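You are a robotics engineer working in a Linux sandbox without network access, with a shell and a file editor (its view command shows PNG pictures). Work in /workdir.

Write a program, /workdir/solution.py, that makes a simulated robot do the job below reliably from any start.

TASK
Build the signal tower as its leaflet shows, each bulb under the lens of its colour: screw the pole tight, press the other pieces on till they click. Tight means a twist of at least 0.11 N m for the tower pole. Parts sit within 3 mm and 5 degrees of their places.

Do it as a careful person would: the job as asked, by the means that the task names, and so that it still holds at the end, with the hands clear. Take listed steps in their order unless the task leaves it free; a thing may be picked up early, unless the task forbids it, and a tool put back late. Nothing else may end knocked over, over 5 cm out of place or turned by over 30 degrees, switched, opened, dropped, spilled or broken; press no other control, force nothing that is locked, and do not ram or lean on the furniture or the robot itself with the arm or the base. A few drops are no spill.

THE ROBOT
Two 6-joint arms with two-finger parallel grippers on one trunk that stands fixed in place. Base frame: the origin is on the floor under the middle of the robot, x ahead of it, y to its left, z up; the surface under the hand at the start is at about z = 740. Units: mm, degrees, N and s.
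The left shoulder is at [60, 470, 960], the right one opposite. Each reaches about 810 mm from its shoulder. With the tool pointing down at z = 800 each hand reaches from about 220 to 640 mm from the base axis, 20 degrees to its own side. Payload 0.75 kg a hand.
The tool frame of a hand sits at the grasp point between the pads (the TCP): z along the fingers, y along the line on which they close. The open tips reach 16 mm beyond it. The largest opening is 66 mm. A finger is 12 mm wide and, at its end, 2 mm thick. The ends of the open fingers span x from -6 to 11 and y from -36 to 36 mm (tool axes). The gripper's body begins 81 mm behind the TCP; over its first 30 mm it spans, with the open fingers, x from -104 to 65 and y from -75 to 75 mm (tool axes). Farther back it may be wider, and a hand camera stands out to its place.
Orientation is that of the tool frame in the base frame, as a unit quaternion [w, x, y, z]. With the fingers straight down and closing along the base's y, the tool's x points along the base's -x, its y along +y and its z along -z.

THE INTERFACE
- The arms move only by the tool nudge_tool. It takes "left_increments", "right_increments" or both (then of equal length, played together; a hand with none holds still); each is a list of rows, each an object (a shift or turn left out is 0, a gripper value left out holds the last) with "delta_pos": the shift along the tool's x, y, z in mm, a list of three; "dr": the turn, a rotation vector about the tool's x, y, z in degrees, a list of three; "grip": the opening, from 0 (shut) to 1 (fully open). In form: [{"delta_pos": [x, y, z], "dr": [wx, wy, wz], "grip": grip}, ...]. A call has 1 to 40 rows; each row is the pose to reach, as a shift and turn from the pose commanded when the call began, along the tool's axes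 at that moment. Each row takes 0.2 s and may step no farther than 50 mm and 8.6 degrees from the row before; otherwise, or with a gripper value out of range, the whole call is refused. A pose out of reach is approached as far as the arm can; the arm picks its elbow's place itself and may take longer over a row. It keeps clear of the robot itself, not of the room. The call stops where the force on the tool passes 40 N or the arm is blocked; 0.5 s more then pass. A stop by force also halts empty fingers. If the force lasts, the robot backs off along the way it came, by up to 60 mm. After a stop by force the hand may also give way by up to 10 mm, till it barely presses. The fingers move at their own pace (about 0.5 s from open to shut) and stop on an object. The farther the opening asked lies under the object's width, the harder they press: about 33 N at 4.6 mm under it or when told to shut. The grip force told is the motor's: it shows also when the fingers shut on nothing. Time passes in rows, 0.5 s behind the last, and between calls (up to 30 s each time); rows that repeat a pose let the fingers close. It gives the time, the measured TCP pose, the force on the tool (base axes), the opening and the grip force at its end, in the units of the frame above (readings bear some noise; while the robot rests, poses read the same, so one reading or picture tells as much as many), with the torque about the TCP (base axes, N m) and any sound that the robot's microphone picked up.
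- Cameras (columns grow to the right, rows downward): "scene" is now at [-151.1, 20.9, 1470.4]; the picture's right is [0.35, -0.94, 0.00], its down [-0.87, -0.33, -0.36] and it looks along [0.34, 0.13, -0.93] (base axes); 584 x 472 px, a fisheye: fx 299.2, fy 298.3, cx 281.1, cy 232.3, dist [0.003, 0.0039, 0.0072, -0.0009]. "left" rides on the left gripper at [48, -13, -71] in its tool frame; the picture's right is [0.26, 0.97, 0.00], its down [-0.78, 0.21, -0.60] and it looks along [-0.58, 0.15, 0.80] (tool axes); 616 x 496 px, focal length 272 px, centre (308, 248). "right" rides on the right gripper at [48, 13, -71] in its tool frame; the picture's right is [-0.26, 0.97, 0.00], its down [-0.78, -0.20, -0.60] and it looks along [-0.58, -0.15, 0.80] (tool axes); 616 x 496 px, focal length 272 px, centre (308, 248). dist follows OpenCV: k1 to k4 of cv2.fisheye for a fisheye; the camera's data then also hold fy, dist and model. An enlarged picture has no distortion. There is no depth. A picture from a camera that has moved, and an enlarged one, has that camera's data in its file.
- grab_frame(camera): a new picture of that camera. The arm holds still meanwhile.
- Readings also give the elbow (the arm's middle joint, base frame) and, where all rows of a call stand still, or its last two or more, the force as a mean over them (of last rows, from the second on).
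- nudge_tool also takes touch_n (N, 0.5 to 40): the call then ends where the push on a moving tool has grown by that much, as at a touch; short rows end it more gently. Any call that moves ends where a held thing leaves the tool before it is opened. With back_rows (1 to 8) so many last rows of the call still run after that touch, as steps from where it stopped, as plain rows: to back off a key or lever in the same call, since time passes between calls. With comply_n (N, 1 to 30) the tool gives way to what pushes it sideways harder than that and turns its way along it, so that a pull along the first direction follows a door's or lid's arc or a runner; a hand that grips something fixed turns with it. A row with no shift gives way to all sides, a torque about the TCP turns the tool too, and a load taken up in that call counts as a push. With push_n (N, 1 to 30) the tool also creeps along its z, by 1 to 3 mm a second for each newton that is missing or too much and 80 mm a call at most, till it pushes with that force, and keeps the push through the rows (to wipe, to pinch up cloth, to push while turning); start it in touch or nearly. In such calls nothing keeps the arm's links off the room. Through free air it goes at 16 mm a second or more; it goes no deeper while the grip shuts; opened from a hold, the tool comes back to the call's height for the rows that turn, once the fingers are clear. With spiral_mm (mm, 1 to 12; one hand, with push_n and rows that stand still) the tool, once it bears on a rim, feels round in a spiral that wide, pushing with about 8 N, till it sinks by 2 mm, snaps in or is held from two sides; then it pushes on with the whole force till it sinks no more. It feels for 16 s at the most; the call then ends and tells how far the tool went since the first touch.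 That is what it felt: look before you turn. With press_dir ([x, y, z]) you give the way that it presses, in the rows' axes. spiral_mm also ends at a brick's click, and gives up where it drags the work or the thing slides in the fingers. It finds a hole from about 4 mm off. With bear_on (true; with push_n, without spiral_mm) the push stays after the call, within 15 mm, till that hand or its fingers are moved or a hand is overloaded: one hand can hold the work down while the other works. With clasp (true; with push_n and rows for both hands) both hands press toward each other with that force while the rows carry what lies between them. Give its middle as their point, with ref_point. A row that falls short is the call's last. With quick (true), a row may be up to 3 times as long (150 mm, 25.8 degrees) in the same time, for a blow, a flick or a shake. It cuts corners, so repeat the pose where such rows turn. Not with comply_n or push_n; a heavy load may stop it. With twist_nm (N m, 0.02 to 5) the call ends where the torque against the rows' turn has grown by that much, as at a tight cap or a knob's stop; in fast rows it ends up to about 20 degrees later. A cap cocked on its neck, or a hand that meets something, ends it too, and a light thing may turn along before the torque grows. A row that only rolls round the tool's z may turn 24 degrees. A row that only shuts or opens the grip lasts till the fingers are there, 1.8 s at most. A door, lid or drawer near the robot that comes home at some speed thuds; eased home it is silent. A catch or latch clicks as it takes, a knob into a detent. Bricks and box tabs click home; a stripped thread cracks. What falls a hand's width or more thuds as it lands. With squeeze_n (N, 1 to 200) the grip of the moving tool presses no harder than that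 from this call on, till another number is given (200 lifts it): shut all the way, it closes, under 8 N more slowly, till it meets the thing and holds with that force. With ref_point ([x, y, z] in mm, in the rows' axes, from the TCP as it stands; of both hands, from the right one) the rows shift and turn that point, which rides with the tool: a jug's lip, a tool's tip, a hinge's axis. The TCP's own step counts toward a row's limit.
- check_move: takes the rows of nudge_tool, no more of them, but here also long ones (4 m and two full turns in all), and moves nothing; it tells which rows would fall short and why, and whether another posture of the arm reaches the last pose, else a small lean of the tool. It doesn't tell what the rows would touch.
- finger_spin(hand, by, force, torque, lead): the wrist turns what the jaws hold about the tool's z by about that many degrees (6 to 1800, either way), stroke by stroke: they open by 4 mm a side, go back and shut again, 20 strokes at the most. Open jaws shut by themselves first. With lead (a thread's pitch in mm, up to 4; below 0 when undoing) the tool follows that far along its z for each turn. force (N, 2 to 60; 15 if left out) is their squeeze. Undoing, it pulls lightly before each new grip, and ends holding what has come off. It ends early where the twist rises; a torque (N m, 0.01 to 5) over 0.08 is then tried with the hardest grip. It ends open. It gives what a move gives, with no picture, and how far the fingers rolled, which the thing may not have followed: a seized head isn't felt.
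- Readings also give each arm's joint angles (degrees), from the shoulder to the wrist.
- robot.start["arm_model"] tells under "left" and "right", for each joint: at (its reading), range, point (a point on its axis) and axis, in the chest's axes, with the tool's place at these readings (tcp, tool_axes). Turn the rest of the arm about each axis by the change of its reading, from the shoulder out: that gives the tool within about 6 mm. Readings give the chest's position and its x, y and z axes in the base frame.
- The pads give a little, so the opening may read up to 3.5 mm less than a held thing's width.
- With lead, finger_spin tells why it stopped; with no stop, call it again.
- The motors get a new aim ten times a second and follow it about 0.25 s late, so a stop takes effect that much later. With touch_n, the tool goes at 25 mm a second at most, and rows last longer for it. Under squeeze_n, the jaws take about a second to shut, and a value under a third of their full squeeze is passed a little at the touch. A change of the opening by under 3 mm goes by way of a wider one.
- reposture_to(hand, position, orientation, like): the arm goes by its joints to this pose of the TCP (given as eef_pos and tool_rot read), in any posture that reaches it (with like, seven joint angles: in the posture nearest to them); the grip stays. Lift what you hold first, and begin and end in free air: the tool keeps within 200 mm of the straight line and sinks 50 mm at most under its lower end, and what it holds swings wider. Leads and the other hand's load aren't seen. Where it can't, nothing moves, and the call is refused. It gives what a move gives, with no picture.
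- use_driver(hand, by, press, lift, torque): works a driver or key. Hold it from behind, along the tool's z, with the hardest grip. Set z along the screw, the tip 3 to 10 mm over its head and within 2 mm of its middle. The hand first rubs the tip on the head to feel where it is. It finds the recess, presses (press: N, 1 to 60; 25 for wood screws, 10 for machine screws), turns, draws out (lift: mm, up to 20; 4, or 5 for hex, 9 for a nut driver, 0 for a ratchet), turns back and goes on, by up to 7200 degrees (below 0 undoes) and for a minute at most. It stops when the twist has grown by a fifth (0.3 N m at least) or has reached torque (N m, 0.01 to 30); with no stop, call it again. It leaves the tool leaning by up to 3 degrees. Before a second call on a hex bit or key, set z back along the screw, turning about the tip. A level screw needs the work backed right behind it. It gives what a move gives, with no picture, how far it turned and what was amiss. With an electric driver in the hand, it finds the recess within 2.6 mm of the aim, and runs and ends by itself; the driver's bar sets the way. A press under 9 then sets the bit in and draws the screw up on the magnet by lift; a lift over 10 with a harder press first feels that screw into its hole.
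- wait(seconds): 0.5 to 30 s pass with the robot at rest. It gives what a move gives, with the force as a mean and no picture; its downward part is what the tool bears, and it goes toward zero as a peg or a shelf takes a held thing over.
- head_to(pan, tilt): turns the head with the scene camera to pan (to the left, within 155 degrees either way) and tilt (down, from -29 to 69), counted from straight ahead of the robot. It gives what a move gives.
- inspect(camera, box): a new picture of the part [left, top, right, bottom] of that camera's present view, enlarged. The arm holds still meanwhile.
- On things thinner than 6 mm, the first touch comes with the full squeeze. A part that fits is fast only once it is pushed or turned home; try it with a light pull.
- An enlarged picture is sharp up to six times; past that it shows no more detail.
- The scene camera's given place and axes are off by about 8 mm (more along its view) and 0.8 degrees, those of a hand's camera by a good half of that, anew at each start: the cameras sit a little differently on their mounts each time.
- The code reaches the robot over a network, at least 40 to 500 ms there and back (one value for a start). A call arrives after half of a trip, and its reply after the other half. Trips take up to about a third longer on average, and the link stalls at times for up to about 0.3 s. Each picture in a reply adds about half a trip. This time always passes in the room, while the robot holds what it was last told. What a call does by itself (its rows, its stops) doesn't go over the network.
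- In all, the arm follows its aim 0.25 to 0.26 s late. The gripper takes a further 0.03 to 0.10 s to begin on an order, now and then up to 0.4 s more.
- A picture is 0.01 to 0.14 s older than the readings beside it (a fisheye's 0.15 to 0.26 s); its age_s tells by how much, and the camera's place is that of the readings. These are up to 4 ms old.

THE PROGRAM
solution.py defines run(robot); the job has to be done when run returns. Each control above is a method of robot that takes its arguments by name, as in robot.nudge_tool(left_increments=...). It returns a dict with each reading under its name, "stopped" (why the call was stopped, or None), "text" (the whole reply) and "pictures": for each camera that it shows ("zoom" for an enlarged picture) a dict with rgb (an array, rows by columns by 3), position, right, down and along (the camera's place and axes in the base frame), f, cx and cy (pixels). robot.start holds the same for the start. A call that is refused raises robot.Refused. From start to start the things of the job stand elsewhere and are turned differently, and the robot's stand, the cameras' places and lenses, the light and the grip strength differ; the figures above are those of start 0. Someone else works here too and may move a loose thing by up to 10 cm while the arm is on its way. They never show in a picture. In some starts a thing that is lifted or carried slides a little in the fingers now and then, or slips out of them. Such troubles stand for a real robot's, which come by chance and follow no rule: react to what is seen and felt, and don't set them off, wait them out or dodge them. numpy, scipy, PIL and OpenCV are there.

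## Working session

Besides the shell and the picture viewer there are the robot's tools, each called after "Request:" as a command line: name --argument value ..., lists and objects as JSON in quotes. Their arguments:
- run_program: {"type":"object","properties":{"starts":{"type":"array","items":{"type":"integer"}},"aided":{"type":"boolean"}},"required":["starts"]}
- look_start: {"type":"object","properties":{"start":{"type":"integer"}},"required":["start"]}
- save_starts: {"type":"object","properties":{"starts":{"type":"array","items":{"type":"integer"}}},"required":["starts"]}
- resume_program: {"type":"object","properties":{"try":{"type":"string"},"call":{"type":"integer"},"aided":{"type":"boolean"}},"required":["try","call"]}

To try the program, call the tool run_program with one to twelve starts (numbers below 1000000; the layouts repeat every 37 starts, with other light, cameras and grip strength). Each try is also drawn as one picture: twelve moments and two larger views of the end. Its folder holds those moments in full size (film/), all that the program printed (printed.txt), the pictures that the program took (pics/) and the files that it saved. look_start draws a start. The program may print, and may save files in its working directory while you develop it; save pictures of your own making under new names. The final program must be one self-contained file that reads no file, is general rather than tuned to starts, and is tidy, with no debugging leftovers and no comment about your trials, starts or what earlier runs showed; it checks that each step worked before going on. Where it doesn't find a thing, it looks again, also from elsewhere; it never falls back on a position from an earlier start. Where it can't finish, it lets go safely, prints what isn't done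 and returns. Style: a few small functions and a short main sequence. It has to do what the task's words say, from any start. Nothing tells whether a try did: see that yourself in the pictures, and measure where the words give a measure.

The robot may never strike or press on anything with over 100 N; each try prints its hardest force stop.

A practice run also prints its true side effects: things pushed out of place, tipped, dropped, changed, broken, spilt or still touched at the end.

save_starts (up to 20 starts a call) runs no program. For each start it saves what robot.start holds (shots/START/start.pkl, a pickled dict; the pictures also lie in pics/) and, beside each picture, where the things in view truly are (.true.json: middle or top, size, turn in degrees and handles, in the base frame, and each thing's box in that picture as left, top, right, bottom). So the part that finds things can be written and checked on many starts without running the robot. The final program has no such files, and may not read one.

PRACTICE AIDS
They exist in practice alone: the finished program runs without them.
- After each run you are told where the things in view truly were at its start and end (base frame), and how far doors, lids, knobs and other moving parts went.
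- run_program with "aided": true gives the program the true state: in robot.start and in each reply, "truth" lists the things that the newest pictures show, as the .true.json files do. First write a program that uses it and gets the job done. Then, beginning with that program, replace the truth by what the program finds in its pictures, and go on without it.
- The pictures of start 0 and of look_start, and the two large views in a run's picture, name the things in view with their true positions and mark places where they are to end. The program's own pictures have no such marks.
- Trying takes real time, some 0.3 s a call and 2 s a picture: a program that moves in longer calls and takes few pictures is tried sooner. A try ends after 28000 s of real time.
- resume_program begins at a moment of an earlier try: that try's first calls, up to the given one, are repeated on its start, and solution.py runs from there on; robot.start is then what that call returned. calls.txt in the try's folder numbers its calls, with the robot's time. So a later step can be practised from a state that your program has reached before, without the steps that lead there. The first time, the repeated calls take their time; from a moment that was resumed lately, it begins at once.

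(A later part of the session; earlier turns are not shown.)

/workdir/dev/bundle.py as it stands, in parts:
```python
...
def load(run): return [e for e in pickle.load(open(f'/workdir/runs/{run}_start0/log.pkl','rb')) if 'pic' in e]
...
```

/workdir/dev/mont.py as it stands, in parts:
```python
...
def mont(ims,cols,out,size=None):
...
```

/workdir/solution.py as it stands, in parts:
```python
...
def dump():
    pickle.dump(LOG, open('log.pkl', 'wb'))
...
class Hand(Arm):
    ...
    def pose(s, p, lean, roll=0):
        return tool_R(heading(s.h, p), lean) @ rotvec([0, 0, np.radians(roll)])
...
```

View /workdir/pics/a.png

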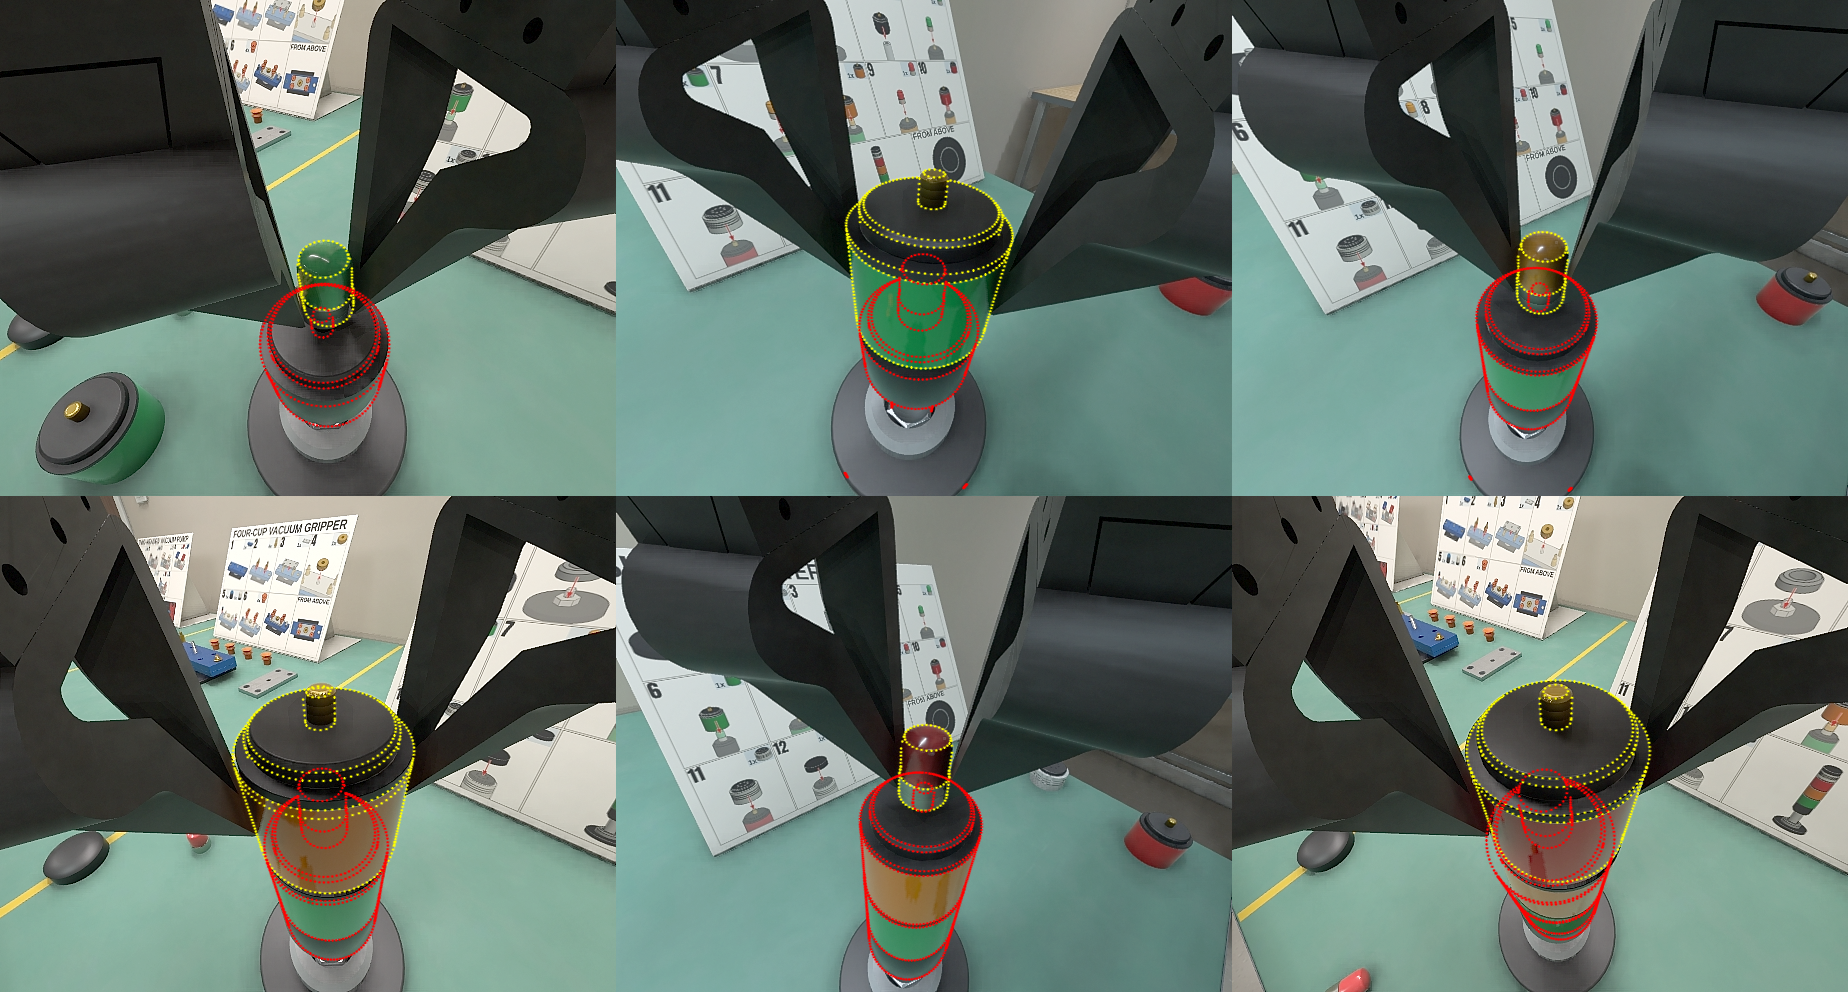

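```bash
mkdir -p /workdir/dev/src && cd /workdir/dev/src && cat > a_head.py <<'E'
"""Builds the signal tower of the leaflet with both arms.

The head camera finds the parts. The hand cameras then fit each part's outline to the picture, since the
arms' own readings are some millimetres and degrees off. Units: mm, degrees, N; poses are (position, axes).
"""
from collections import namedtuple

import cv2
import numpy as np
from scipy.spatial import ConvexHull
from scipy.spatial.transform import Rotation

UP = np.array([0.0, 0.0, 1.0])
TABLE_Z = 740.0


class Trouble(Exception):
    """A step did not work."""


# ---------------------------------------------------------------- geometry

def unit(v):
    return v / np.maximum(np.linalg.norm(v, axis=-1, keepdims=True), 1e-9)


def distance(a, b):
    return np.linalg.norm(np.subtract(a, b), axis=-1)


def turn(vector):
    return Rotation.from_rotvec(vector, degrees=True).as_matrix()


def turn_vector(axes):
    return Rotation.from_matrix(axes).as_rotvec(degrees=True)


def align(a, b):
    """The smallest rotation that takes direction a to direction b."""
    normal = np.cross(a, b)
    return turn(unit(normal) * np.degrees(np.arctan2(np.linalg.norm(normal), a @ b)))


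def angle_between(a, b):
    return np.degrees(np.arccos(np.clip(a @ b, -1, 1)))


def on_table(point):
    return np.array([point[0], point[1], TABLE_Z])


def tool_axes(heading, lean):
    """Fingers pointing down, their tips swung by lean toward the heading."""
    return turn(heading * UP) @ turn([0, -lean, 0]) @ np.diag([-1.0, 1.0, -1.0])


E
cat > b_shapes.py <<'E'
# ---------------------------------------------------------------- the parts

class Shape:
    """A body of revolution: its straight walls, the circles that show as edges, and its radius by height."""

    def __init__(self, profile, rings, bore=0.0):
        profile = np.array(profile, float)
        self.walls = [(*a, *b) for a, b in zip(profile, profile[1:]) if b[1] - a[1] > 1.5]
        self.rings, self.bore, self.height = list(rings), bore, profile[-1, 1]
        self.radii = np.interp(np.arange(0.05, self.height, 0.1), profile[:, 1], profile[:, 0])

    def plus(self, other, seat, edges=True):
        """This shape with another one set on its axis, the seat above its base."""
        both = Shape([(0, 0), (0, max(self.height, seat + other.height))], self.rings)
        both.walls = list(self.walls)
        for radii, start in ((self.radii, 0), (other.radii, round(seat * 10))):
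            both.radii[start:start + len(radii)] = np.maximum(both.radii[start:start + len(radii)], radii)
        if edges:
            both.walls += [(r0, z0 + seat, r1, z1 + seat) for r0, z0, r1, z1 in other.walls]
            both.rings += [(r, z + seat) for r, z in other.rings]
        return both

    def hides(self, base, axis, points, eye):
        """Which points the body hides from the eye."""
        rays = (points - base)[:, None] + unit(eye - points)[:, None] * np.geomspace(0.7, 330, 60)[:, None]
        z = rays @ axis
        r = np.sqrt(np.maximum((rays ** 2).sum(2) - z ** 2, 0))
        outer = self.radii[(z * 10).astype(int).clip(0, len(self.radii) - 1)]
        return ((z > 0.1) & (z < self.height - 0.1) & (r < outer - 0.12) & (r >= self.bore * 1.01)).any(1)

    def outline(self, base, axis, eye, spacing=1.2):
        """Points on the edges that the eye sees, and the edges' directions there."""
        near, side = across(axis, eye - base)
        eye_z, eye_r = (eye - base) @ axis, (eye - base) @ near
        points, tangents = [], []
        for r, z in self.rings:
            t = np.linspace(0, 2 * np.pi, max(8, int(2 * np.pi * r / spacing)), endpoint=False)[:, None]
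            points.append(base + z * axis + r * (np.cos(t) * near + np.sin(t) * side))
            tangents.append(np.cos(t) * side - np.sin(t) * near)
        for r0, z0, r1, z1 in self.walls:
            c = (r0 + (r1 - r0) / (z1 - z0) * (eye_z - z0)) / eye_r
            count = max(1, int((z1 - z0) / spacing))
            for sign in (1, -1) if abs(c) < 1 else ():
                out = c * near + sign * np.sqrt(1 - c * c) * side
                run = (z1 - z0) * axis + (r1 - r0) * out
                points.append(base + z0 * axis + r0 * out + (np.arange(count)[:, None] + 0.5) / count * run)
                tangents.append(np.tile(unit(run), (count, 1)))
        points, tangents = np.vstack(points), np.vstack(tangents)
        seen = ~self.hides(base, axis, points, eye)
        return points[seen], tangents[seen]


def across(axis, toward):
    """Two directions square to the axis, the first as near to the given one as can be."""
    near = unit(toward - axis * (toward @ axis))
    return near, np.cross(axis, near)


SPIGOT = Shape([(21, 0), (21, 4.8), (19.7, 6)], [(21, 4.8), (19.7, 6)])
PIN = Shape([(4, 0), (4, 8), (3, 9)], [(4, 0), (3, 9)])
STUD = Shape([(6, 0), (6, 11), (5, 12)], [(5, 12)])
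HEXAGON = Shape([(14, 0), (14, 10)], [])
FOOT = Shape([(50, 0), (50, 13), (49, 14)], [(50, 0), (49.4, 13.7)]).plus(HEXAGON, 14, False).plus(STUD, 24)
COLLAR = Shape([(28, 0), (28, 11), (24, 15)], [(28, 0), (28, 11), (24, 15), (16.5, 15)], bore=16.5)
POLE = Shape([(12.5, 0), (12.5, 63.5), (12, 64)], [(12.5, 0), (12.3, 63.7), (6.35, 64)])
HOUSING = Shape([(17, 0), (25, 8), (25, 36)], [(17, 0), (25, 8), (25, 36)]).plus(SPIGOT, 36).plus(PIN, 42)
BULB = Shape([(9, 0), (9, 10), (8.5, 10.5), (8.5, 21), (7.5, 25), (0, 28)], [(9, 0), (8.8, 10.2), (7.5, 25)])
LENS = Shape([(25, 0), (25, 40)], [(25, 0), (25, 37), (25, 40)]).plus(SPIGOT, 40).plus(PIN, 46)
BUZZER = Shape([(25, 0), (25, 26)], [(25, z) for z in (0, 11, 21, 26)] + [(21, 26)]).plus(SPIGOT, 26)
COVER = Shape([(25, 0), (25, 12), (15, 14.7), (0, 16)], [(25, 0), (25, 12)])

# seat: height of its base in the finished tower; hold: height on it where the pads grip; width: across the pads
Part = namedtuple('Part', 'name shape colour seat hold width')
PARTS = [
    Part('foot', FOOT, 'black', 0, 29, 26),
    Part('collar', COLLAR, 'grey', 14, 15, 56),
    Part('pole', POLE, 'metal', 24, 48, 25),
    Part('housing', HOUSING, 'black', 74, 24, 50),
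    Part('green bulb', BULB, 'green', 116, 19, 17),
    Part('green lens', LENS, 'green', 110, 27, 50),
    Part('amber bulb', BULB, 'amber', 156, 19, 17),
    Part('amber lens', LENS, 'amber', 150, 27, 50),
    Part('red bulb', BULB, 'red', 196, 19, 17),
    Part('red lens', LENS, 'red', 190, 27, 50),
    Part('buzzer', BUZZER, 'grey', 230, 19, 50),
    Part('cover', COVER, 'black', 256, 15, 50),
]


def tower_shape(count):
    """The tower with its first parts in place. The collar has play, so its edges don't count."""
    tower = FOOT
    for part in PARTS[1:count]:
        tower = tower.plus(part.shape, part.seat, edges=part.shape is not COLLAR)
    return tower


E
cat > c_arm.py <<'E'
# ---------------------------------------------------------------- arm kinematics

UPPER_ARM, FOREARM, WRIST_TO_TCP, REACH = 305.8, 300.0, 199.7, 588.0
JOINT_AXES = np.array([[0, 0, 1], [0, 1, 0], [0, 1, 0], [1, 0, 0], [0, 1, 0], [1, 0, 0]], float)
LINKS = [0, UPPER_ARM, FOREARM, 0, WRIST_TO_TCP, 0]
STIFFNESS = np.array([43, 265, 227, 78, 37, 10.4])  # N m per radian
LOWEST = np.array([-100, -150, 10, -110, 13, -165])  # the wrist bends one way only, clear of its singularity
HIGHEST = np.array([100, -11, 160, 110, 118, 165])
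FLANGE = turn([0, 90, 0])


def joints_for(shoulder, position, axes):
    """Joint angles for a pose; where it is too far, for the nearest pose on the way to it."""
    wrist = position - WRIST_TO_TCP * axes[:, 2] - shoulder
    span = np.clip(np.linalg.norm(wrist), 100, REACH)
    pan, rise = np.degrees([np.arctan2(wrist[1], wrist[0]), np.arcsin(unit(wrist)[2])])
    upper, fore = (np.degrees(np.arccos((a * a + span * span - b * b) / (2 * a * span)))
                   for a, b in ((UPPER_ARM, FOREARM), (FOREARM, UPPER_ARM)))
    rest = (turn(pan * UP) @ turn([0, fore - rise, 0])).T @ axes @ FLANGE.T
    wrist_angles = np.arctan2(rest[1, 0], -rest[2, 0]), np.arccos(rest[0, 0]), np.arctan2(rest[0, 1], rest[0, 2])
    return np.r_[pan, -rise - upper, upper + fore, np.degrees(wrist_angles)]


def linkage(shoulder, joints):
    """The places and axes of the six joints, and the tool's pose."""
    position, frame, places, axes = shoulder, np.eye(3), [], []
    for rotation, axis, length in zip(turn(JOINT_AXES * joints[:, None]), JOINT_AXES, LINKS):
        places.append(position)
        axes.append(frame @ axis)
        frame = frame @ rotation
        position = position + length * frame[:, 0]
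    return np.array(places), np.array(axes), (position, frame @ FLANGE)


def straight(start, end, step=35.0, turn_step=7.0):
    """Poses along a straight line, without the first."""
    spin = turn_vector(end[1] @ start[1].T)
    count = int(max(1, np.ceil(distance(end[0], start[0]) / step), np.ceil(np.linalg.norm(spin) / turn_step)))
    return [(start[0] + t * (end[0] - start[0]), turn(t * spin) @ start[1]) for t in np.arange(1, count + 1) / count]


def raised(pose, height):
    return pose[0] + height * UP, pose[1]


class Hand:
    """One arm. pose is what it reads, aim what it was last told, error the turn from read to true axes."""

    def __init__(self, robot, side):
        self.robot, self.side = robot, side
        self.shoulder = np.add(robot.start['chest position'], robot.start['arm_model'][side]['point'][1])
        self.read(robot.start)
        self.aim, self.error, self.mount = self.pose, np.eye(3), None

    def read(self, reply):
        w, x, y, z = reply[self.side + '_tool_rot']
        self.pose = np.array(reply[self.side + '_eef_pos']), Rotation.from_quat([x, y, z, w]).as_matrix()
        self.force, self.torque = np.array(reply[self.side + '_wrist_force']), np.array(reply[self.side + '_torque'])
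        self.width, self.roll = reply[self.side + '_width'], reply[self.side + '_joint angles'][6]

    def heading(self, point):
        return np.degrees(np.arctan2(*(point - self.shoulder)[1::-1]))

    def play(self, poses, grip=None, **options):
        """Runs through the poses; gives the last reply, which is that of the stop if there was one."""
        heard = ''
        for first in range(0, len(poses), 40):
            origin, frame = self.aim
            rows = [{'delta_pos': ((position - origin) @ frame).tolist(), 'dr': turn_vector(frame.T @ axes).tolist(),
                     **({} if grip is None else {'grip': grip})} for position, axes in poses[first:first + 40]]
            reply = self.robot.nudge_tool(**{self.side + '_increments': rows}, **options)
            self.read(reply)
            heard += ''.join(line for line in reply['text'].splitlines() if line.startswith('heard'))
            if reply['stopped'] or 'out of reach' in reply['text']:
                self.aim = self.pose
                break
            self.aim = poses[first:first + 40][-1]
        return Reply(reply['stopped'], heard)

    def move(self, pose, step=35.0, hold=0, **options):
        return self.play(straight(self.aim, pose, step) + [pose] * hold, **options)

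    def swing_path(self, start, end):
        """Poses on the way that turns all joints evenly, which stays in reach and off the wrist's singularity."""
        first, last = joints_for(self.shoulder, *start), joints_for(self.shoulder, *end)
        count = 1
        while True:
            poses = [linkage(self.shoulder, joints)[2] for joints in np.linspace(first, last, count + 1)]
            if all(len(straight(a, b, 45, 8.2)) == 1 for a, b in zip(poses, poses[1:])):
                return poses[1:]
            count += 1 + count // 6

    def park(self):
        spot = np.array([300, 1.06 * self.shoulder[1], 1070])
        self.move(raised(self.aim, max(0, spot[2] - self.aim[0][2])))
        self.play(self.swing_path(self.aim, (spot, tool_axes(0, 10))), grip=1)


Reply = namedtuple('Reply', 'stopped heard')


E
cat > ../survey_exp.py <<'E'
import pickle
def fisheye_pixels(pic, points):
    x, y, z = ((points - pic['position']) @ np.column_stack([pic['right'], pic['down'], pic['along']])).T
    r = np.hypot(x, y); th = np.arctan2(r, z)
    bent = th * np.polyval(np.r_[pic['dist'][::-1], 1], th ** 2) / r
    return np.column_stack([pic['cx'] + pic['f'] * x * bent, pic['cy'] + pic['fy'] * y * bent])
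def run(robot):
    out = dict(start={k: robot.start['pictures'][k] for k in ('left', 'right')}, w0={k: robot.start[k + '_width'] for k in ('left', 'right')}, park={}, w={}, tiles=[])
    hands = [Hand(robot, s) for s in ('left', 'right')]
    for h in hands:
        q = joints_for(h.shoulder, *h.pose); p, R = linkage(h.shoulder, q)[2]
        assert distance(p, h.pose[0]) < 1e-3 and np.abs(R - h.pose[1]).max() < 1e-6
        h.park(); out['park'][h.side] = robot.grab_frame(camera=h.side)['pictures'][h.side]; out['w'][h.side] = h.width
    robot.head_to(pan=0, tilt=55)
    r = robot.grab_frame(camera='scene'); wide = out['wide'] = r['pictures']['scene']; out['truth'] = r.get('truth')
    for x0, x1 in ((215, 490), (450, 760)):
        for y0, y1 in ((-480, -120), (-180, 180), (120, 480)):
            uv = fisheye_pixels(wide, np.array([[x, y, z] for x in (x0, x1) for y in (y0, y1) for z in (740, 795)]))
            box = np.r_[uv.min(0), uv.max(0)].round().astype(int).tolist()
            r = robot.inspect(camera='scene', box=box); out['tiles'].append(r['pictures']['zoom'])
    pickle.dump(out, open('survey.pkl', 'wb'))
E
cd /workdir && cat dev/src/a_head.py dev/src/b_shapes.py dev/src/c_arm.py dev/survey_exp.py > solution.py && python3 - <<'E'
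import pickle,numpy as np
exec(open('/workdir/solution.py').read())
np.set_printoptions(suppress=True,precision=1,linewidth=200)
P=[]
for n in range(37):
    class Rb: start=pickle.load(open(f'/workdir/shots/{n}/start.pkl','rb'))
    hs=[Hand(Rb,s) for s in('left','right')]; P.append(np.r_[hs[0].pose[0],hs[1].pose[0]])
    if n==0:
        for h in hs:
            q=joints_for(h.shoulder,*h.pose); print(q,Rb.start[h.side+'_joint angles'],distance(linkage(h.shoulder,q)[2][0],h.pose[0]),np.abs(linkage(h.shoulder,q)[2][1]-h.pose[1]).max(), len(h.swing_path(h.pose,(np.array([300,1.06*h.shoulder[1],1070]),tool_axes(0,10)))))
print(np.min(P,0),np.max(P,0))
E
```

```text
[-43.7 -58.   70.9   0.   77.8 -43.5] [43.7, 20.8, 0.0, 82.0, 0.0, 77.9, 43.5] 8.038873388460929e-14 2.220446049250313e-16 12
[ 50.  -72.5  66.3   0.1  96.6  50.1] [50.1, 6.3, 0.0, 77.5, 0.1, 96.7, 50.0] 1.6077746776921858e-13 2.220446049250313e-16 10
[ 272.    51.8  953.2  266.6 -374.9  952.6] [ 401.1  697.5 1080.5  450.5   -6.8 1084.4]
```

Request:
run_program --starts '[0,1,2,3,4,5,6,7,8,9,10,11]' --aided true

```text
start 0: the program ran to its end; ended at 11 s after 14 calls; force stops 0; side effects: none; picture: runs/019_start0/film.png
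truly, at the start (base frame, mm): foot collar middle [464.0, -174.0, 747.0], turned -175.0 degrees; tower pole middle [478.0, -255.0, 772.0], turned 47.0 degrees; terminal housing middle [476.0, 74.0, 765.0], turned -47.0 degrees; green bulb middle [308.0, -198.0, 754.0], turned -117.0 degrees; green lens middle [299.0, 83.0, 767.0], turned -170.0 degrees; amber bulb middle [359.0, 260.0, 754.0], turned -138.0 degrees; amber lens middle [279.0, -32.0, 767.0], turned 15.0 degrees; red bulb middle [381.0, 139.0, 754.0], turned -112.0 degrees; red lens middle [289.0, -313.0, 767.0], turned 15.0 degrees; tower buzzer middle [433.0, -333.0, 756.0], turned 148.0 degrees; top cover middle [296.0, 224.0, 748.0], turned -97.0 degrees; tower foot middle [430.0, -75.0, 758.0], turned -90.0 degrees; clamp plate middle [680.0, 355.0, 744.0], turned 0.0 degrees; signal tower leaflet middle [690.0, -135.0, 873.0], turned -91.0 degrees
truly, at the end (base frame, mm): foot collar middle [464.0, -174.0, 747.0], turned -175.0 degrees; tower pole middle [478.0, -255.0, 772.0], turned 47.0 degrees; terminal housing middle [476.0, 74.0, 765.0], turned -47.0 degrees; green lens middle [299.0, 83.0, 767.0], turned -170.0 degrees; amber bulb middle [359.0, 260.0, 754.0], turned -138.0 degrees; amber lens middle [279.0, -32.0, 767.0], turned 15.0 degrees; red bulb middle [381.0, 139.0, 754.0], turned -112.0 degrees; red lens middle [289.0, -313.0, 767.0], turned 15.0 degrees; tower buzzer middle [433.0, -333.0, 756.0], turned 148.0 degrees; top cover middle [296.0, 224.0, 748.0], turned -97.0 degrees; hose coupling middle [530.0, 465.0, 752.0], turned -90.0 degrees

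start 1: the program ran to its end; ended at 11 s after 14 calls; force stops 0; side effects: none; picture: runs/019_start1/film.png
truly, at the start (base frame, mm): foot collar middle [609.0, 142.0, 747.0], turned -144.0 degrees; tower pole middle [420.0, -120.0, 772.0], turned 143.0 degrees; terminal housing middle [486.0, -58.0, 765.0], turned 0.0 degrees; green bulb middle [468.0, -127.0, 754.0], turned 24.0 degrees; green lens middle [521.0, 353.0, 767.0], turned 15.0 degrees; amber bulb middle [707.0, 211.0, 754.0], turned -66.0 degrees; amber lens middle [556.0, -160.0, 767.0], turned 137.0 degrees; red bulb middle [480.0, 150.0, 754.0], turned 82.0 degrees; red lens middle [466.0, -206.0, 767.0], turned -107.0 degrees; tower buzzer middle [681.0, -219.0, 756.0], turned 98.0 degrees; top cover middle [426.0, 26.0, 748.0], turned -132.0 degrees; tower foot middle [580.0, 25.0, 758.0], turned -90.0 degrees
truly, at the end (base frame, mm): foot collar middle [609.0, 142.0, 747.0], turned -144.0 degrees; tower pole middle [420.0, -120.0, 772.0], turned 143.0 degrees; terminal housing middle [486.0, -58.0, 765.0], turned 0.0 degrees; green bulb middle [468.0, -127.0, 754.0], turned 24.0 degrees; green lens middle [521.0, 353.0, 767.0], turned 15.0 degrees; amber bulb middle [707.0, 211.0, 754.0], turned -66.0 degrees; amber lens middle [556.0, -160.0, 767.0], turned 137.0 degrees; red bulb middle [480.0, 150.0, 754.0], turned 82.0 degrees; red lens middle [466.0, -206.0, 767.0], turned -107.0 degrees; tower buzzer middle [681.0, -219.0, 756.0], turned 98.0 degrees; top cover middle [426.0, 26.0, 748.0], turned -132.0 degrees

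start 2: the program ran to its end; ended at 11 s after 14 calls; force stops 0; side effects: none; picture: runs/019_start2/film.png
truly, at the start (base frame, mm): foot collar middle [344.0, 198.0, 747.0], turned 39.0 degrees; tower pole middle [507.0, 282.0, 772.0], turned 157.0 degrees; terminal housing middle [361.0, -94.0, 765.0], turned -73.0 degrees; green bulb middle [270.0, -126.0, 754.0], turned -99.0 degrees; green lens middle [584.0, 342.0, 767.0], turned -154.0 degrees; amber bulb middle [292.0, 70.0, 754.0], turned -62.0 degrees; amber lens middle [537.0, -131.0, 767.0], turned 162.0 degrees; red bulb middle [298.0, 314.0, 754.0], turned -68.0 degrees; red lens middle [548.0, 142.0, 767.0], turned -120.0 degrees; tower buzzer middle [513.0, -33.0, 756.0], turned 98.0 degrees; top cover middle [327.0, 1.0, 748.0], turned 110.0 degrees; tower foot middle [430.0, 75.0, 758.0], turned -90.0 degrees; signal tower leaflet middle [729.0, 66.0, 873.0], turned -92.0 degrees
truly, at the end (base frame, mm): foot collar middle [344.0, 198.0, 747.0], turned 39.0 degrees; tower pole middle [507.0, 282.0, 772.0], turned 157.0 degrees; terminal housing middle [361.0, -94.0, 765.0], turned -73.0 degrees; green bulb middle [270.0, -126.0, 754.0], turned -99.0 degrees; green lens middle [584.0, 342.0, 767.0], turned -154.0 degrees; amber bulb middle [292.0, 70.0, 754.0], turned -62.0 degrees; amber lens middle [537.0, -131.0, 767.0], turned 162.0 degrees; red bulb middle [298.0, 314.0, 754.0], turned -68.0 degrees; red lens middle [548.0, 142.0, 767.0], turned -120.0 degrees; tower buzzer middle [513.0, -33.0, 756.0], turned 98.0 degrees; top cover middle [327.0, 1.0, 748.0], turned 110.0 degrees; hose coupling middle [530.0, 615.0, 752.0], turned -90.0 degrees

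start 3: the program ran to its end; ended at 10 s after 14 calls; force stops 0; side effects: none; picture: runs/019_start3/film.png
truly, at the start (base frame, mm): foot collar middle [337.0, 239.0, 747.0], turned 10.0 degrees; tower pole middle [632.0, -292.0, 772.0], turned 143.0 degrees; terminal housing middle [343.0, -112.0, 765.0], turned 69.0 degrees; green bulb middle [354.0, -20.0, 754.0], turned 78.0 degrees; green lens middle [375.0, 99.0, 767.0], turned -177.0 degrees; amber bulb middle [555.0, 29.0, 754.0], turned 85.0 degrees; amber lens middle [494.0, -209.0, 767.0], turned -97.0 degrees; red bulb middle [484.0, 200.0, 754.0], turned 90.0 degrees; red lens middle [317.0, -308.0, 767.0], turned 100.0 degrees; tower buzzer middle [393.0, -212.0, 756.0], turned -3.0 degrees; top cover middle [551.0, 104.0, 748.0], turned -25.0 degrees; tower foot middle [480.0, -75.0, 758.0], turned -90.0 degrees; signal tower leaflet middle [728.0, 36.0, 873.0], turned -95.0 degrees
truly, at the end (base frame, mm): foot collar middle [337.0, 239.0, 747.0], turned 10.0 degrees; tower pole middle [632.0, -292.0, 772.0], turned 143.0 degrees; terminal housing middle [343.0, -112.0, 765.0], turned 69.0 degrees; green lens middle [375.0, 99.0, 767.0], turned -177.0 degrees; amber bulb middle [555.0, 29.0, 754.0], turned 85.0 degrees; amber lens middle [494.0, -209.0, 767.0], turned -97.0 degrees; red bulb middle [484.0, 200.0, 754.0], turned 90.0 degrees; red lens middle [317.0, -308.0, 767.0], turned 100.0 degrees; tower buzzer middle [393.0, -212.0, 756.0], turned -3.0 degrees; top cover middle [551.0, 104.0, 748.0], turned -25.0 degrees; hose coupling middle [580.0, 465.0, 752.0], turned -90.0 degrees

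start 4: the program ran to its end; ended at 10 s after 14 calls; force stops 0; side effects: none; picture: runs/019_start4/film.png
truly, at the start (base frame, mm): foot collar middle [503.0, -190.0, 747.0], turned 139.0 degrees; tower pole middle [465.0, -266.0, 772.0], turned 171.0 degrees; terminal housing middle [310.0, 13.0, 765.0], turned 134.0 degrees; green bulb middle [345.0, -59.0, 754.0], turned -90.0 degrees; green lens middle [480.0, 89.0, 767.0], turned -146.0 degrees; amber bulb middle [300.0, -230.0, 754.0], turned -78.0 degrees; amber lens middle [301.0, -296.0, 767.0], turned 101.0 degrees; red bulb middle [468.0, 155.0, 754.0], turned -175.0 degrees; red lens middle [403.0, -194.0, 767.0], turned 180.0 degrees; tower buzzer middle [302.0, -139.0, 756.0], turned -91.0 degrees; top cover middle [338.0, 143.0, 748.0], turned -36.0 degrees; tower foot middle [430.0, -75.0, 758.0], turned -90.0 degrees; signal tower leaflet middle [712.0, -121.0, 873.0], turned -91.0 degrees
truly, at the end (base frame, mm): foot collar middle [503.0, -190.0, 747.0], turned 139.0 degrees; tower pole middle [465.0, -266.0, 772.0], turned 171.0 degrees; terminal housing middle [310.0, 13.0, 765.0], turned 134.0 degrees; green lens middle [480.0, 89.0, 767.0], turned -146.0 degrees; amber bulb middle [300.0, -230.0, 754.0], turned -78.0 degrees; amber lens middle [301.0, -296.0, 767.0], turned 101.0 degrees; red bulb middle [468.0, 155.0, 754.0], turned -175.0 degrees; red lens middle [403.0, -194.0, 767.0], turned 180.0 degrees; tower buzzer middle [302.0, -139.0, 756.0], turned -91.0 degrees; top cover middle [338.0, 143.0, 748.0], turned -36.0 degrees; hose coupling middle [530.0, 465.0, 752.0], turned -90.0 degrees

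start 5: the program ran to its end; ended at 15 s after 14 calls; force stops 0; side effects: none; picture: runs/019_start5/film.png
truly, at the start (base frame, mm): foot collar middle [355.0, 354.0, 747.0], turned -114.0 degrees; tower pole middle [385.0, -47.0, 772.0], turned 31.0 degrees; terminal housing middle [495.0, 270.0, 765.0], turned 134.0 degrees; green bulb middle [353.0, -156.0, 754.0], turned -176.0 degrees; green lens middle [298.0, 148.0, 767.0], turned 58.0 degrees; amber bulb middle [422.0, 183.0, 754.0], turned 139.0 degrees; amber lens middle [451.0, -208.0, 767.0], turned -142.0 degrees; red bulb middle [399.0, 104.0, 754.0], turned 98.0 degrees; red lens middle [330.0, 46.0, 767.0], turned -133.0 degrees; tower buzzer middle [455.0, -124.0, 756.0], turned 158.0 degrees; top cover middle [520.0, 160.0, 748.0], turned -76.0 degrees; tower foot middle [480.0, 25.0, 758.0], turned -90.0 degrees; signal tower leaflet middle [762.0, 24.0, 873.0], turned -96.0 degrees
truly, at the end (base frame, mm): foot collar middle [355.0, 354.0, 747.0], turned -114.0 degrees; tower pole middle [385.0, -47.0, 772.0], turned 31.0 degrees; terminal housing middle [495.0, 270.0, 765.0], turned 134.0 degrees; green bulb middle [353.0, -156.0, 754.0], turned -176.0 degrees; green lens middle [298.0, 148.0, 767.0], turned 58.0 degrees; amber bulb middle [422.0, 183.0, 754.0], turned 139.0 degrees; amber lens middle [451.0, -208.0, 767.0], turned -142.0 degrees; red bulb middle [399.0, 104.0, 754.0], turned 98.0 degrees; red lens middle [330.0, 46.0, 767.0], turned -133.0 degrees; tower buzzer middle [455.0, -124.0, 756.0], turned 158.0 degrees; top cover middle [520.0, 160.0, 748.0], turned -76.0 degrees; hose coupling middle [580.0, 565.0, 752.0], turned -90.0 degrees

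start 6: the program ran to its end; ended at 15 s after 14 calls; force stops 0; side effects: none; picture: runs/019_start6/film.png
truly, at the start (base frame, mm): foot collar middle [521.0, 233.0, 747.0], turned 180.0 degrees; tower pole middle [305.0, -329.0, 772.0], turned 142.0 degrees; terminal housing middle [278.0, 57.0, 765.0], turned 50.0 degrees; green bulb middle [300.0, -50.0, 754.0], turned 66.0 degrees; green lens middle [343.0, 180.0, 767.0], turned -49.0 degrees; amber bulb middle [511.0, 146.0, 754.0], turned -70.0 degrees; amber lens middle [403.0, -257.0, 767.0], turned -103.0 degrees; red bulb middle [345.0, 105.0, 754.0], turned -161.0 degrees; red lens middle [493.0, -195.0, 767.0], turned -13.0 degrees; tower buzzer middle [538.0, 41.0, 756.0], turned 150.0 degrees; top cover middle [442.0, 38.0, 748.0], turned 2.0 degrees; tower foot middle [430.0, -75.0, 758.0], turned -90.0 degrees
truly, at the end (base frame, mm): foot collar middle [521.0, 233.0, 747.0], turned 180.0 degrees; tower pole middle [305.0, -329.0, 772.0], turned 142.0 degrees; terminal housing middle [278.0, 57.0, 765.0], turned 50.0 degrees; green bulb middle [300.0, -50.0, 754.0], turned 66.0 degrees; green lens middle [343.0, 180.0, 767.0], turned -49.0 degrees; amber bulb middle [511.0, 146.0, 754.0], turned -70.0 degrees; amber lens middle [403.0, -257.0, 767.0], turned -103.0 degrees; red bulb middle [345.0, 105.0, 754.0], turned -161.0 degrees; red lens middle [493.0, -195.0, 767.0], turned -13.0 degrees; tower buzzer middle [538.0, 41.0, 756.0], turned 150.0 degrees; top cover middle [442.0, 38.0, 748.0], turned 2.0 degrees; hose coupling middle [530.0, 465.0, 752.0], turned -90.0 degrees

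start 7: the program crashed; ended at 4 s after 3 calls; force stops 0; side effects: none; picture: runs/019_start7/film.png
truly, at the start (base frame, mm): foot collar middle [413.0, 232.0, 747.0], turned 159.0 degrees; tower pole middle [432.0, -126.0, 772.0], turned 144.0 degrees; terminal housing middle [327.0, 325.0, 765.0], turned 161.0 degrees; green bulb middle [329.0, -180.0, 754.0], turned -43.0 degrees; green lens middle [530.0, 131.0, 767.0], turned 128.0 degrees; amber bulb middle [330.0, 407.0, 754.0], turned 109.0 degrees; amber lens middle [506.0, 283.0, 767.0], turned 150.0 degrees; red bulb middle [287.0, 384.0, 754.0], turned 1.0 degrees; red lens middle [281.0, -96.0, 767.0], turned 43.0 degrees; tower buzzer middle [397.0, -25.0, 756.0], turned -137.0 degrees; top cover middle [290.0, 154.0, 748.0], turned -64.0 degrees; tower foot middle [430.0, 75.0, 758.0], turned -90.0 degrees; signal tower leaflet middle [702.0, 157.0, 873.0], turned -97.0 degrees; hose coupling middle [530.0, 615.0, 752.0], turned -90.0 degrees; clamp plate middle [680.0, 505.0, 744.0], turned 0.0 degrees
truly, at the end (base frame, mm): foot collar middle [413.0, 232.0, 747.0], turned 159.0 degrees; tower pole middle [432.0, -126.0, 772.0], turned 144.0 degrees; terminal housing middle [327.0, 325.0, 765.0], turned 161.0 degrees; green bulb middle [329.0, -180.0, 754.0], turned -43.0 degrees; green lens middle [530.0, 131.0, 767.0], turned 128.0 degrees; amber bulb middle [330.0, 407.0, 754.0], turned 109.0 degrees; amber lens middle [506.0, 283.0, 767.0], turned 150.0 degrees; red bulb middle [287.0, 384.0, 754.0], turned 1.0 degrees; red lens middle [281.0, -96.0, 767.0], turned 43.0 degrees; tower buzzer middle [397.0, -25.0, 756.0], turned -137.0 degrees; top cover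 middle [290.0, 154.0, 748.0], turned -64.0 degrees; tower foot middle [430.0, 75.0, 758.0], turned -90.0 degrees; hose coupling middle [530.0, 615.0, 752.0], turned -90.0 degrees
Traceback (most recent call last):
  File "solution.py", line 267, in run
    assert distance(p, h.pose[0]) < 1e-3 and np.abs(R - h.pose[1]).max() < 1e-6
           ^^^^^^^^^^^^^^^^^^^^^^^^^^^^^^^^^^^^^^^^^^^^^^^^^^^^^^^^^^^^^^^^^^^^
AssertionError

start 8: the program ran to its end; ended at 11 s after 14 calls; force stops 0; side effects: none; picture: runs/019_start8/film.png
truly, at the start (base frame, mm): foot collar middle [376.0, -42.0, 747.0], turned -27.0 degrees; tower pole middle [610.0, -221.0, 772.0], turned -47.0 degrees; terminal housing middle [526.0, 147.0, 765.0], turned -152.0 degrees; green bulb middle [317.0, -329.0, 754.0], turned 35.0 degrees; green lens middle [444.0, 59.0, 767.0], turned -8.0 degrees; amber bulb middle [278.0, -113.0, 754.0], turned 77.0 degrees; amber lens middle [333.0, -229.0, 767.0], turned 13.0 degrees; red bulb middle [532.0, 3.0, 754.0], turned -59.0 degrees; red lens middle [571.0, -294.0, 767.0], turned -98.0 degrees; tower buzzer middle [445.0, -283.0, 756.0], turned -161.0 degrees; top cover middle [441.0, 255.0, 748.0], turned 46.0 degrees; tower foot middle [480.0, -125.0, 758.0], turned -90.0 degrees
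truly, at the end (base frame, mm): foot collar middle [376.0, -42.0, 747.0], turned -27.0 degrees; tower pole middle [610.0, -221.0, 772.0], turned -47.0 degrees; terminal housing middle [526.0, 147.0, 765.0], turned -152.0 degrees; green bulb middle [317.0, -329.0, 754.0], turned 35.0 degrees; green lens middle [444.0, 59.0, 767.0], turned -8.0 degrees; amber lens middle [333.0, -229.0, 767.0], turned 13.0 degrees; red lens middle [571.0, -294.0, 767.0], turned -98.0 degrees; tower buzzer middle [445.0, -283.0, 756.0], turned -161.0 degrees; top cover middle [441.0, 255.0, 748.0], turned 46.0 degrees; hose coupling middle [580.0, 415.0, 752.0], turned -90.0 degrees

start 9: the program ran to its end; ended at 10 s after 14 calls; force stops 0; side effects: none; picture: runs/019_start9/film.png
truly, at the start (base frame, mm): foot collar middle [515.0, 281.0, 747.0], turned -160.0 degrees; tower pole middle [433.0, 15.0, 772.0], turned -120.0 degrees; terminal housing middle [408.0, 141.0, 765.0], turned -171.0 degrees; green bulb middle [482.0, -183.0, 754.0], turned -10.0 degrees; green lens middle [341.0, 210.0, 767.0], turned -92.0 degrees; amber bulb middle [438.0, -46.0, 754.0], turned -166.0 degrees; amber lens middle [552.0, -232.0, 767.0], turned 83.0 degrees; red bulb middle [358.0, 70.0, 754.0], turned -177.0 degrees; red lens middle [391.0, -270.0, 767.0], turned 175.0 degrees; tower buzzer middle [514.0, 106.0, 756.0], turned 70.0 degrees; top cover middle [600.0, 104.0, 748.0], turned -148.0 degrees; tower foot middle [530.0, -75.0, 758.0], turned -90.0 degrees
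truly, at the end (base frame, mm): foot collar middle [515.0, 281.0, 747.0], turned -160.0 degrees; tower pole middle [433.0, 15.0, 772.0], turned -120.0 degrees; terminal housing middle [408.0, 141.0, 765.0], turned -171.0 degrees; green bulb middle [482.0, -183.0, 754.0], turned -10.0 degrees; green lens middle [341.0, 210.0, 767.0], turned -92.0 degrees; amber lens middle [552.0, -232.0, 767.0], turned 83.0 degrees; red lens middle [391.0, -270.0, 767.0], turned 175.0 degrees; tower buzzer middle [514.0, 106.0, 756.0], turned 70.0 degrees; top cover middle [600.0, 104.0, 748.0], turned -148.0 degrees

start 10: the program ran to its end; ended at 11 s after 14 calls; force stops 0; side effects: none; picture: runs/019_start10/film.png
truly, at the start (base frame, mm): foot collar middle [462.0, 236.0, 747.0], turned -128.0 degrees; tower pole middle [395.0, -172.0, 772.0], turned 29.0 degrees; terminal housing middle [364.0, 152.0, 765.0], turned 37.0 degrees; green bulb middle [487.0, -147.0, 754.0], turned 179.0 degrees; green lens middle [595.0, 251.0, 767.0], turned 109.0 degrees; amber bulb middle [393.0, -234.0, 754.0], turned -148.0 degrees; amber lens middle [568.0, -154.0, 767.0], turned 172.0 degrees; red bulb middle [586.0, -76.0, 754.0], turned 178.0 degrees; red lens middle [383.0, -32.0, 767.0], turned -152.0 degrees; tower buzzer middle [301.0, -39.0, 756.0], turned -107.0 degrees; top cover middle [495.0, 99.0, 748.0], turned 134.0 degrees; tower foot middle [480.0, -25.0, 758.0], turned -90.0 degrees
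truly, at the end (base frame, mm): foot collar middle [462.0, 236.0, 747.0], turned -128.0 degrees; tower pole middle [395.0, -172.0, 772.0], turned 29.0 degrees; terminal housing middle [364.0, 152.0, 765.0], turned 37.0 degrees; green bulb middle [487.0, -147.0, 754.0], turned 179.0 degrees; green lens middle [595.0, 251.0, 767.0], turned 109.0 degrees; amber bulb middle [393.0, -234.0, 754.0], turned -148.0 degrees; amber lens middle [568.0, -154.0, 767.0], turned 172.0 degrees; red bulb middle [586.0, -76.0, 754.0], turned 178.0 degrees; red lens middle [383.0, -32.0, 767.0], turned -152.0 degrees; tower buzzer middle [301.0, -39.0, 756.0], turned -107.0 degrees; top cover middle [495.0, 99.0, 748.0], turned 134.0 degrees; hose coupling middle [580.0, 515.0, 752.0], turned -90.0 degrees

start 11: the program ran to its end; ended at 16 s after 14 calls; force stops 0; side effects: none; picture: runs/019_start11/film.png
truly, at the start (base frame, mm): foot collar middle [322.0, 64.0, 747.0], turned 58.0 degrees; tower pole middle [324.0, -312.0, 772.0], turned -102.0 degrees; terminal housing middle [473.0, 106.0, 765.0], turned 157.0 degrees; green bulb middle [382.0, -237.0, 754.0], turned -70.0 degrees; green lens middle [610.0, 156.0, 767.0], turned -133.0 degrees; amber bulb middle [385.0, -105.0, 754.0], turned 36.0 degrees; amber lens middle [574.0, -236.0, 767.0], turned -29.0 degrees; red bulb middle [358.0, -48.0, 754.0], turned -4.0 degrees; red lens middle [315.0, -223.0, 767.0], turned -167.0 degrees; tower buzzer middle [571.0, 25.0, 756.0], turned -173.0 degrees; top cover middle [598.0, -125.0, 748.0], turned 161.0 degrees; tower foot middle [480.0, -125.0, 758.0], turned -90.0 degrees
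truly, at the end (base frame, mm): foot collar middle [322.0, 64.0, 747.0], turned 58.0 degrees; tower pole middle [324.0, -312.0, 772.0], turned -102.0 degrees; terminal housing middle [473.0, 106.0, 765.0], turned 157.0 degrees; green bulb middle [382.0, -237.0, 754.0], turned -70.0 degrees; green lens middle [610.0, 156.0, 767.0], turned -133.0 degrees; amber lens middle [574.0, -236.0, 767.0], turned -29.0 degrees; red lens middle [315.0, -223.0, 767.0], turned -167.0 degrees; tower buzzer middle [571.0, 25.0, 756.0], turned -173.0 degrees; top cover middle [598.0, -125.0, 748.0], turned 161.0 degrees; hose coupling middle [580.0, 415.0, 752.0], turned -90.0 degrees
```

```bash
cd /workdir && python3 - <<'E'
import pickle,numpy as np,cv2,sys
sys.path.insert(0,'dev'); from mont import mont
ims=[]
for n in (1,5,9):
    d=pickle.load(open(f'runs/019_start{n}/survey.pkl','rb'))
    if n==1: print([(t['rgb'].shape,round(t['f']),round(t['cx']),round(t['cy'])) for t in d['tiles']], [t['name'] for t in d['truth']])
    ims+= [d['wide']['rgb'][...,::-1]]+[d['tiles'][k]['rgb'][...,::-1] for k in (3,4)]
mont(ims,3,'pics/a.png',584)
E
```

```text
[((584, 584, 3), 1154, -144, 249), ((584, 584, 3), 1231, 292, 252), ((584, 584, 3), 1153, 728, 249), ((584, 584, 3), 1303, -135, 538), ((584, 584, 3), 1419, 292, 545), ((584, 584, 3), 1316, 721, 540)] ['foot collar', 'tower pole', 'terminal housing', 'green bulb', 'green lens', 'amber lens', 'red bulb', 'red lens', 'tower buzzer', 'top cover']
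```

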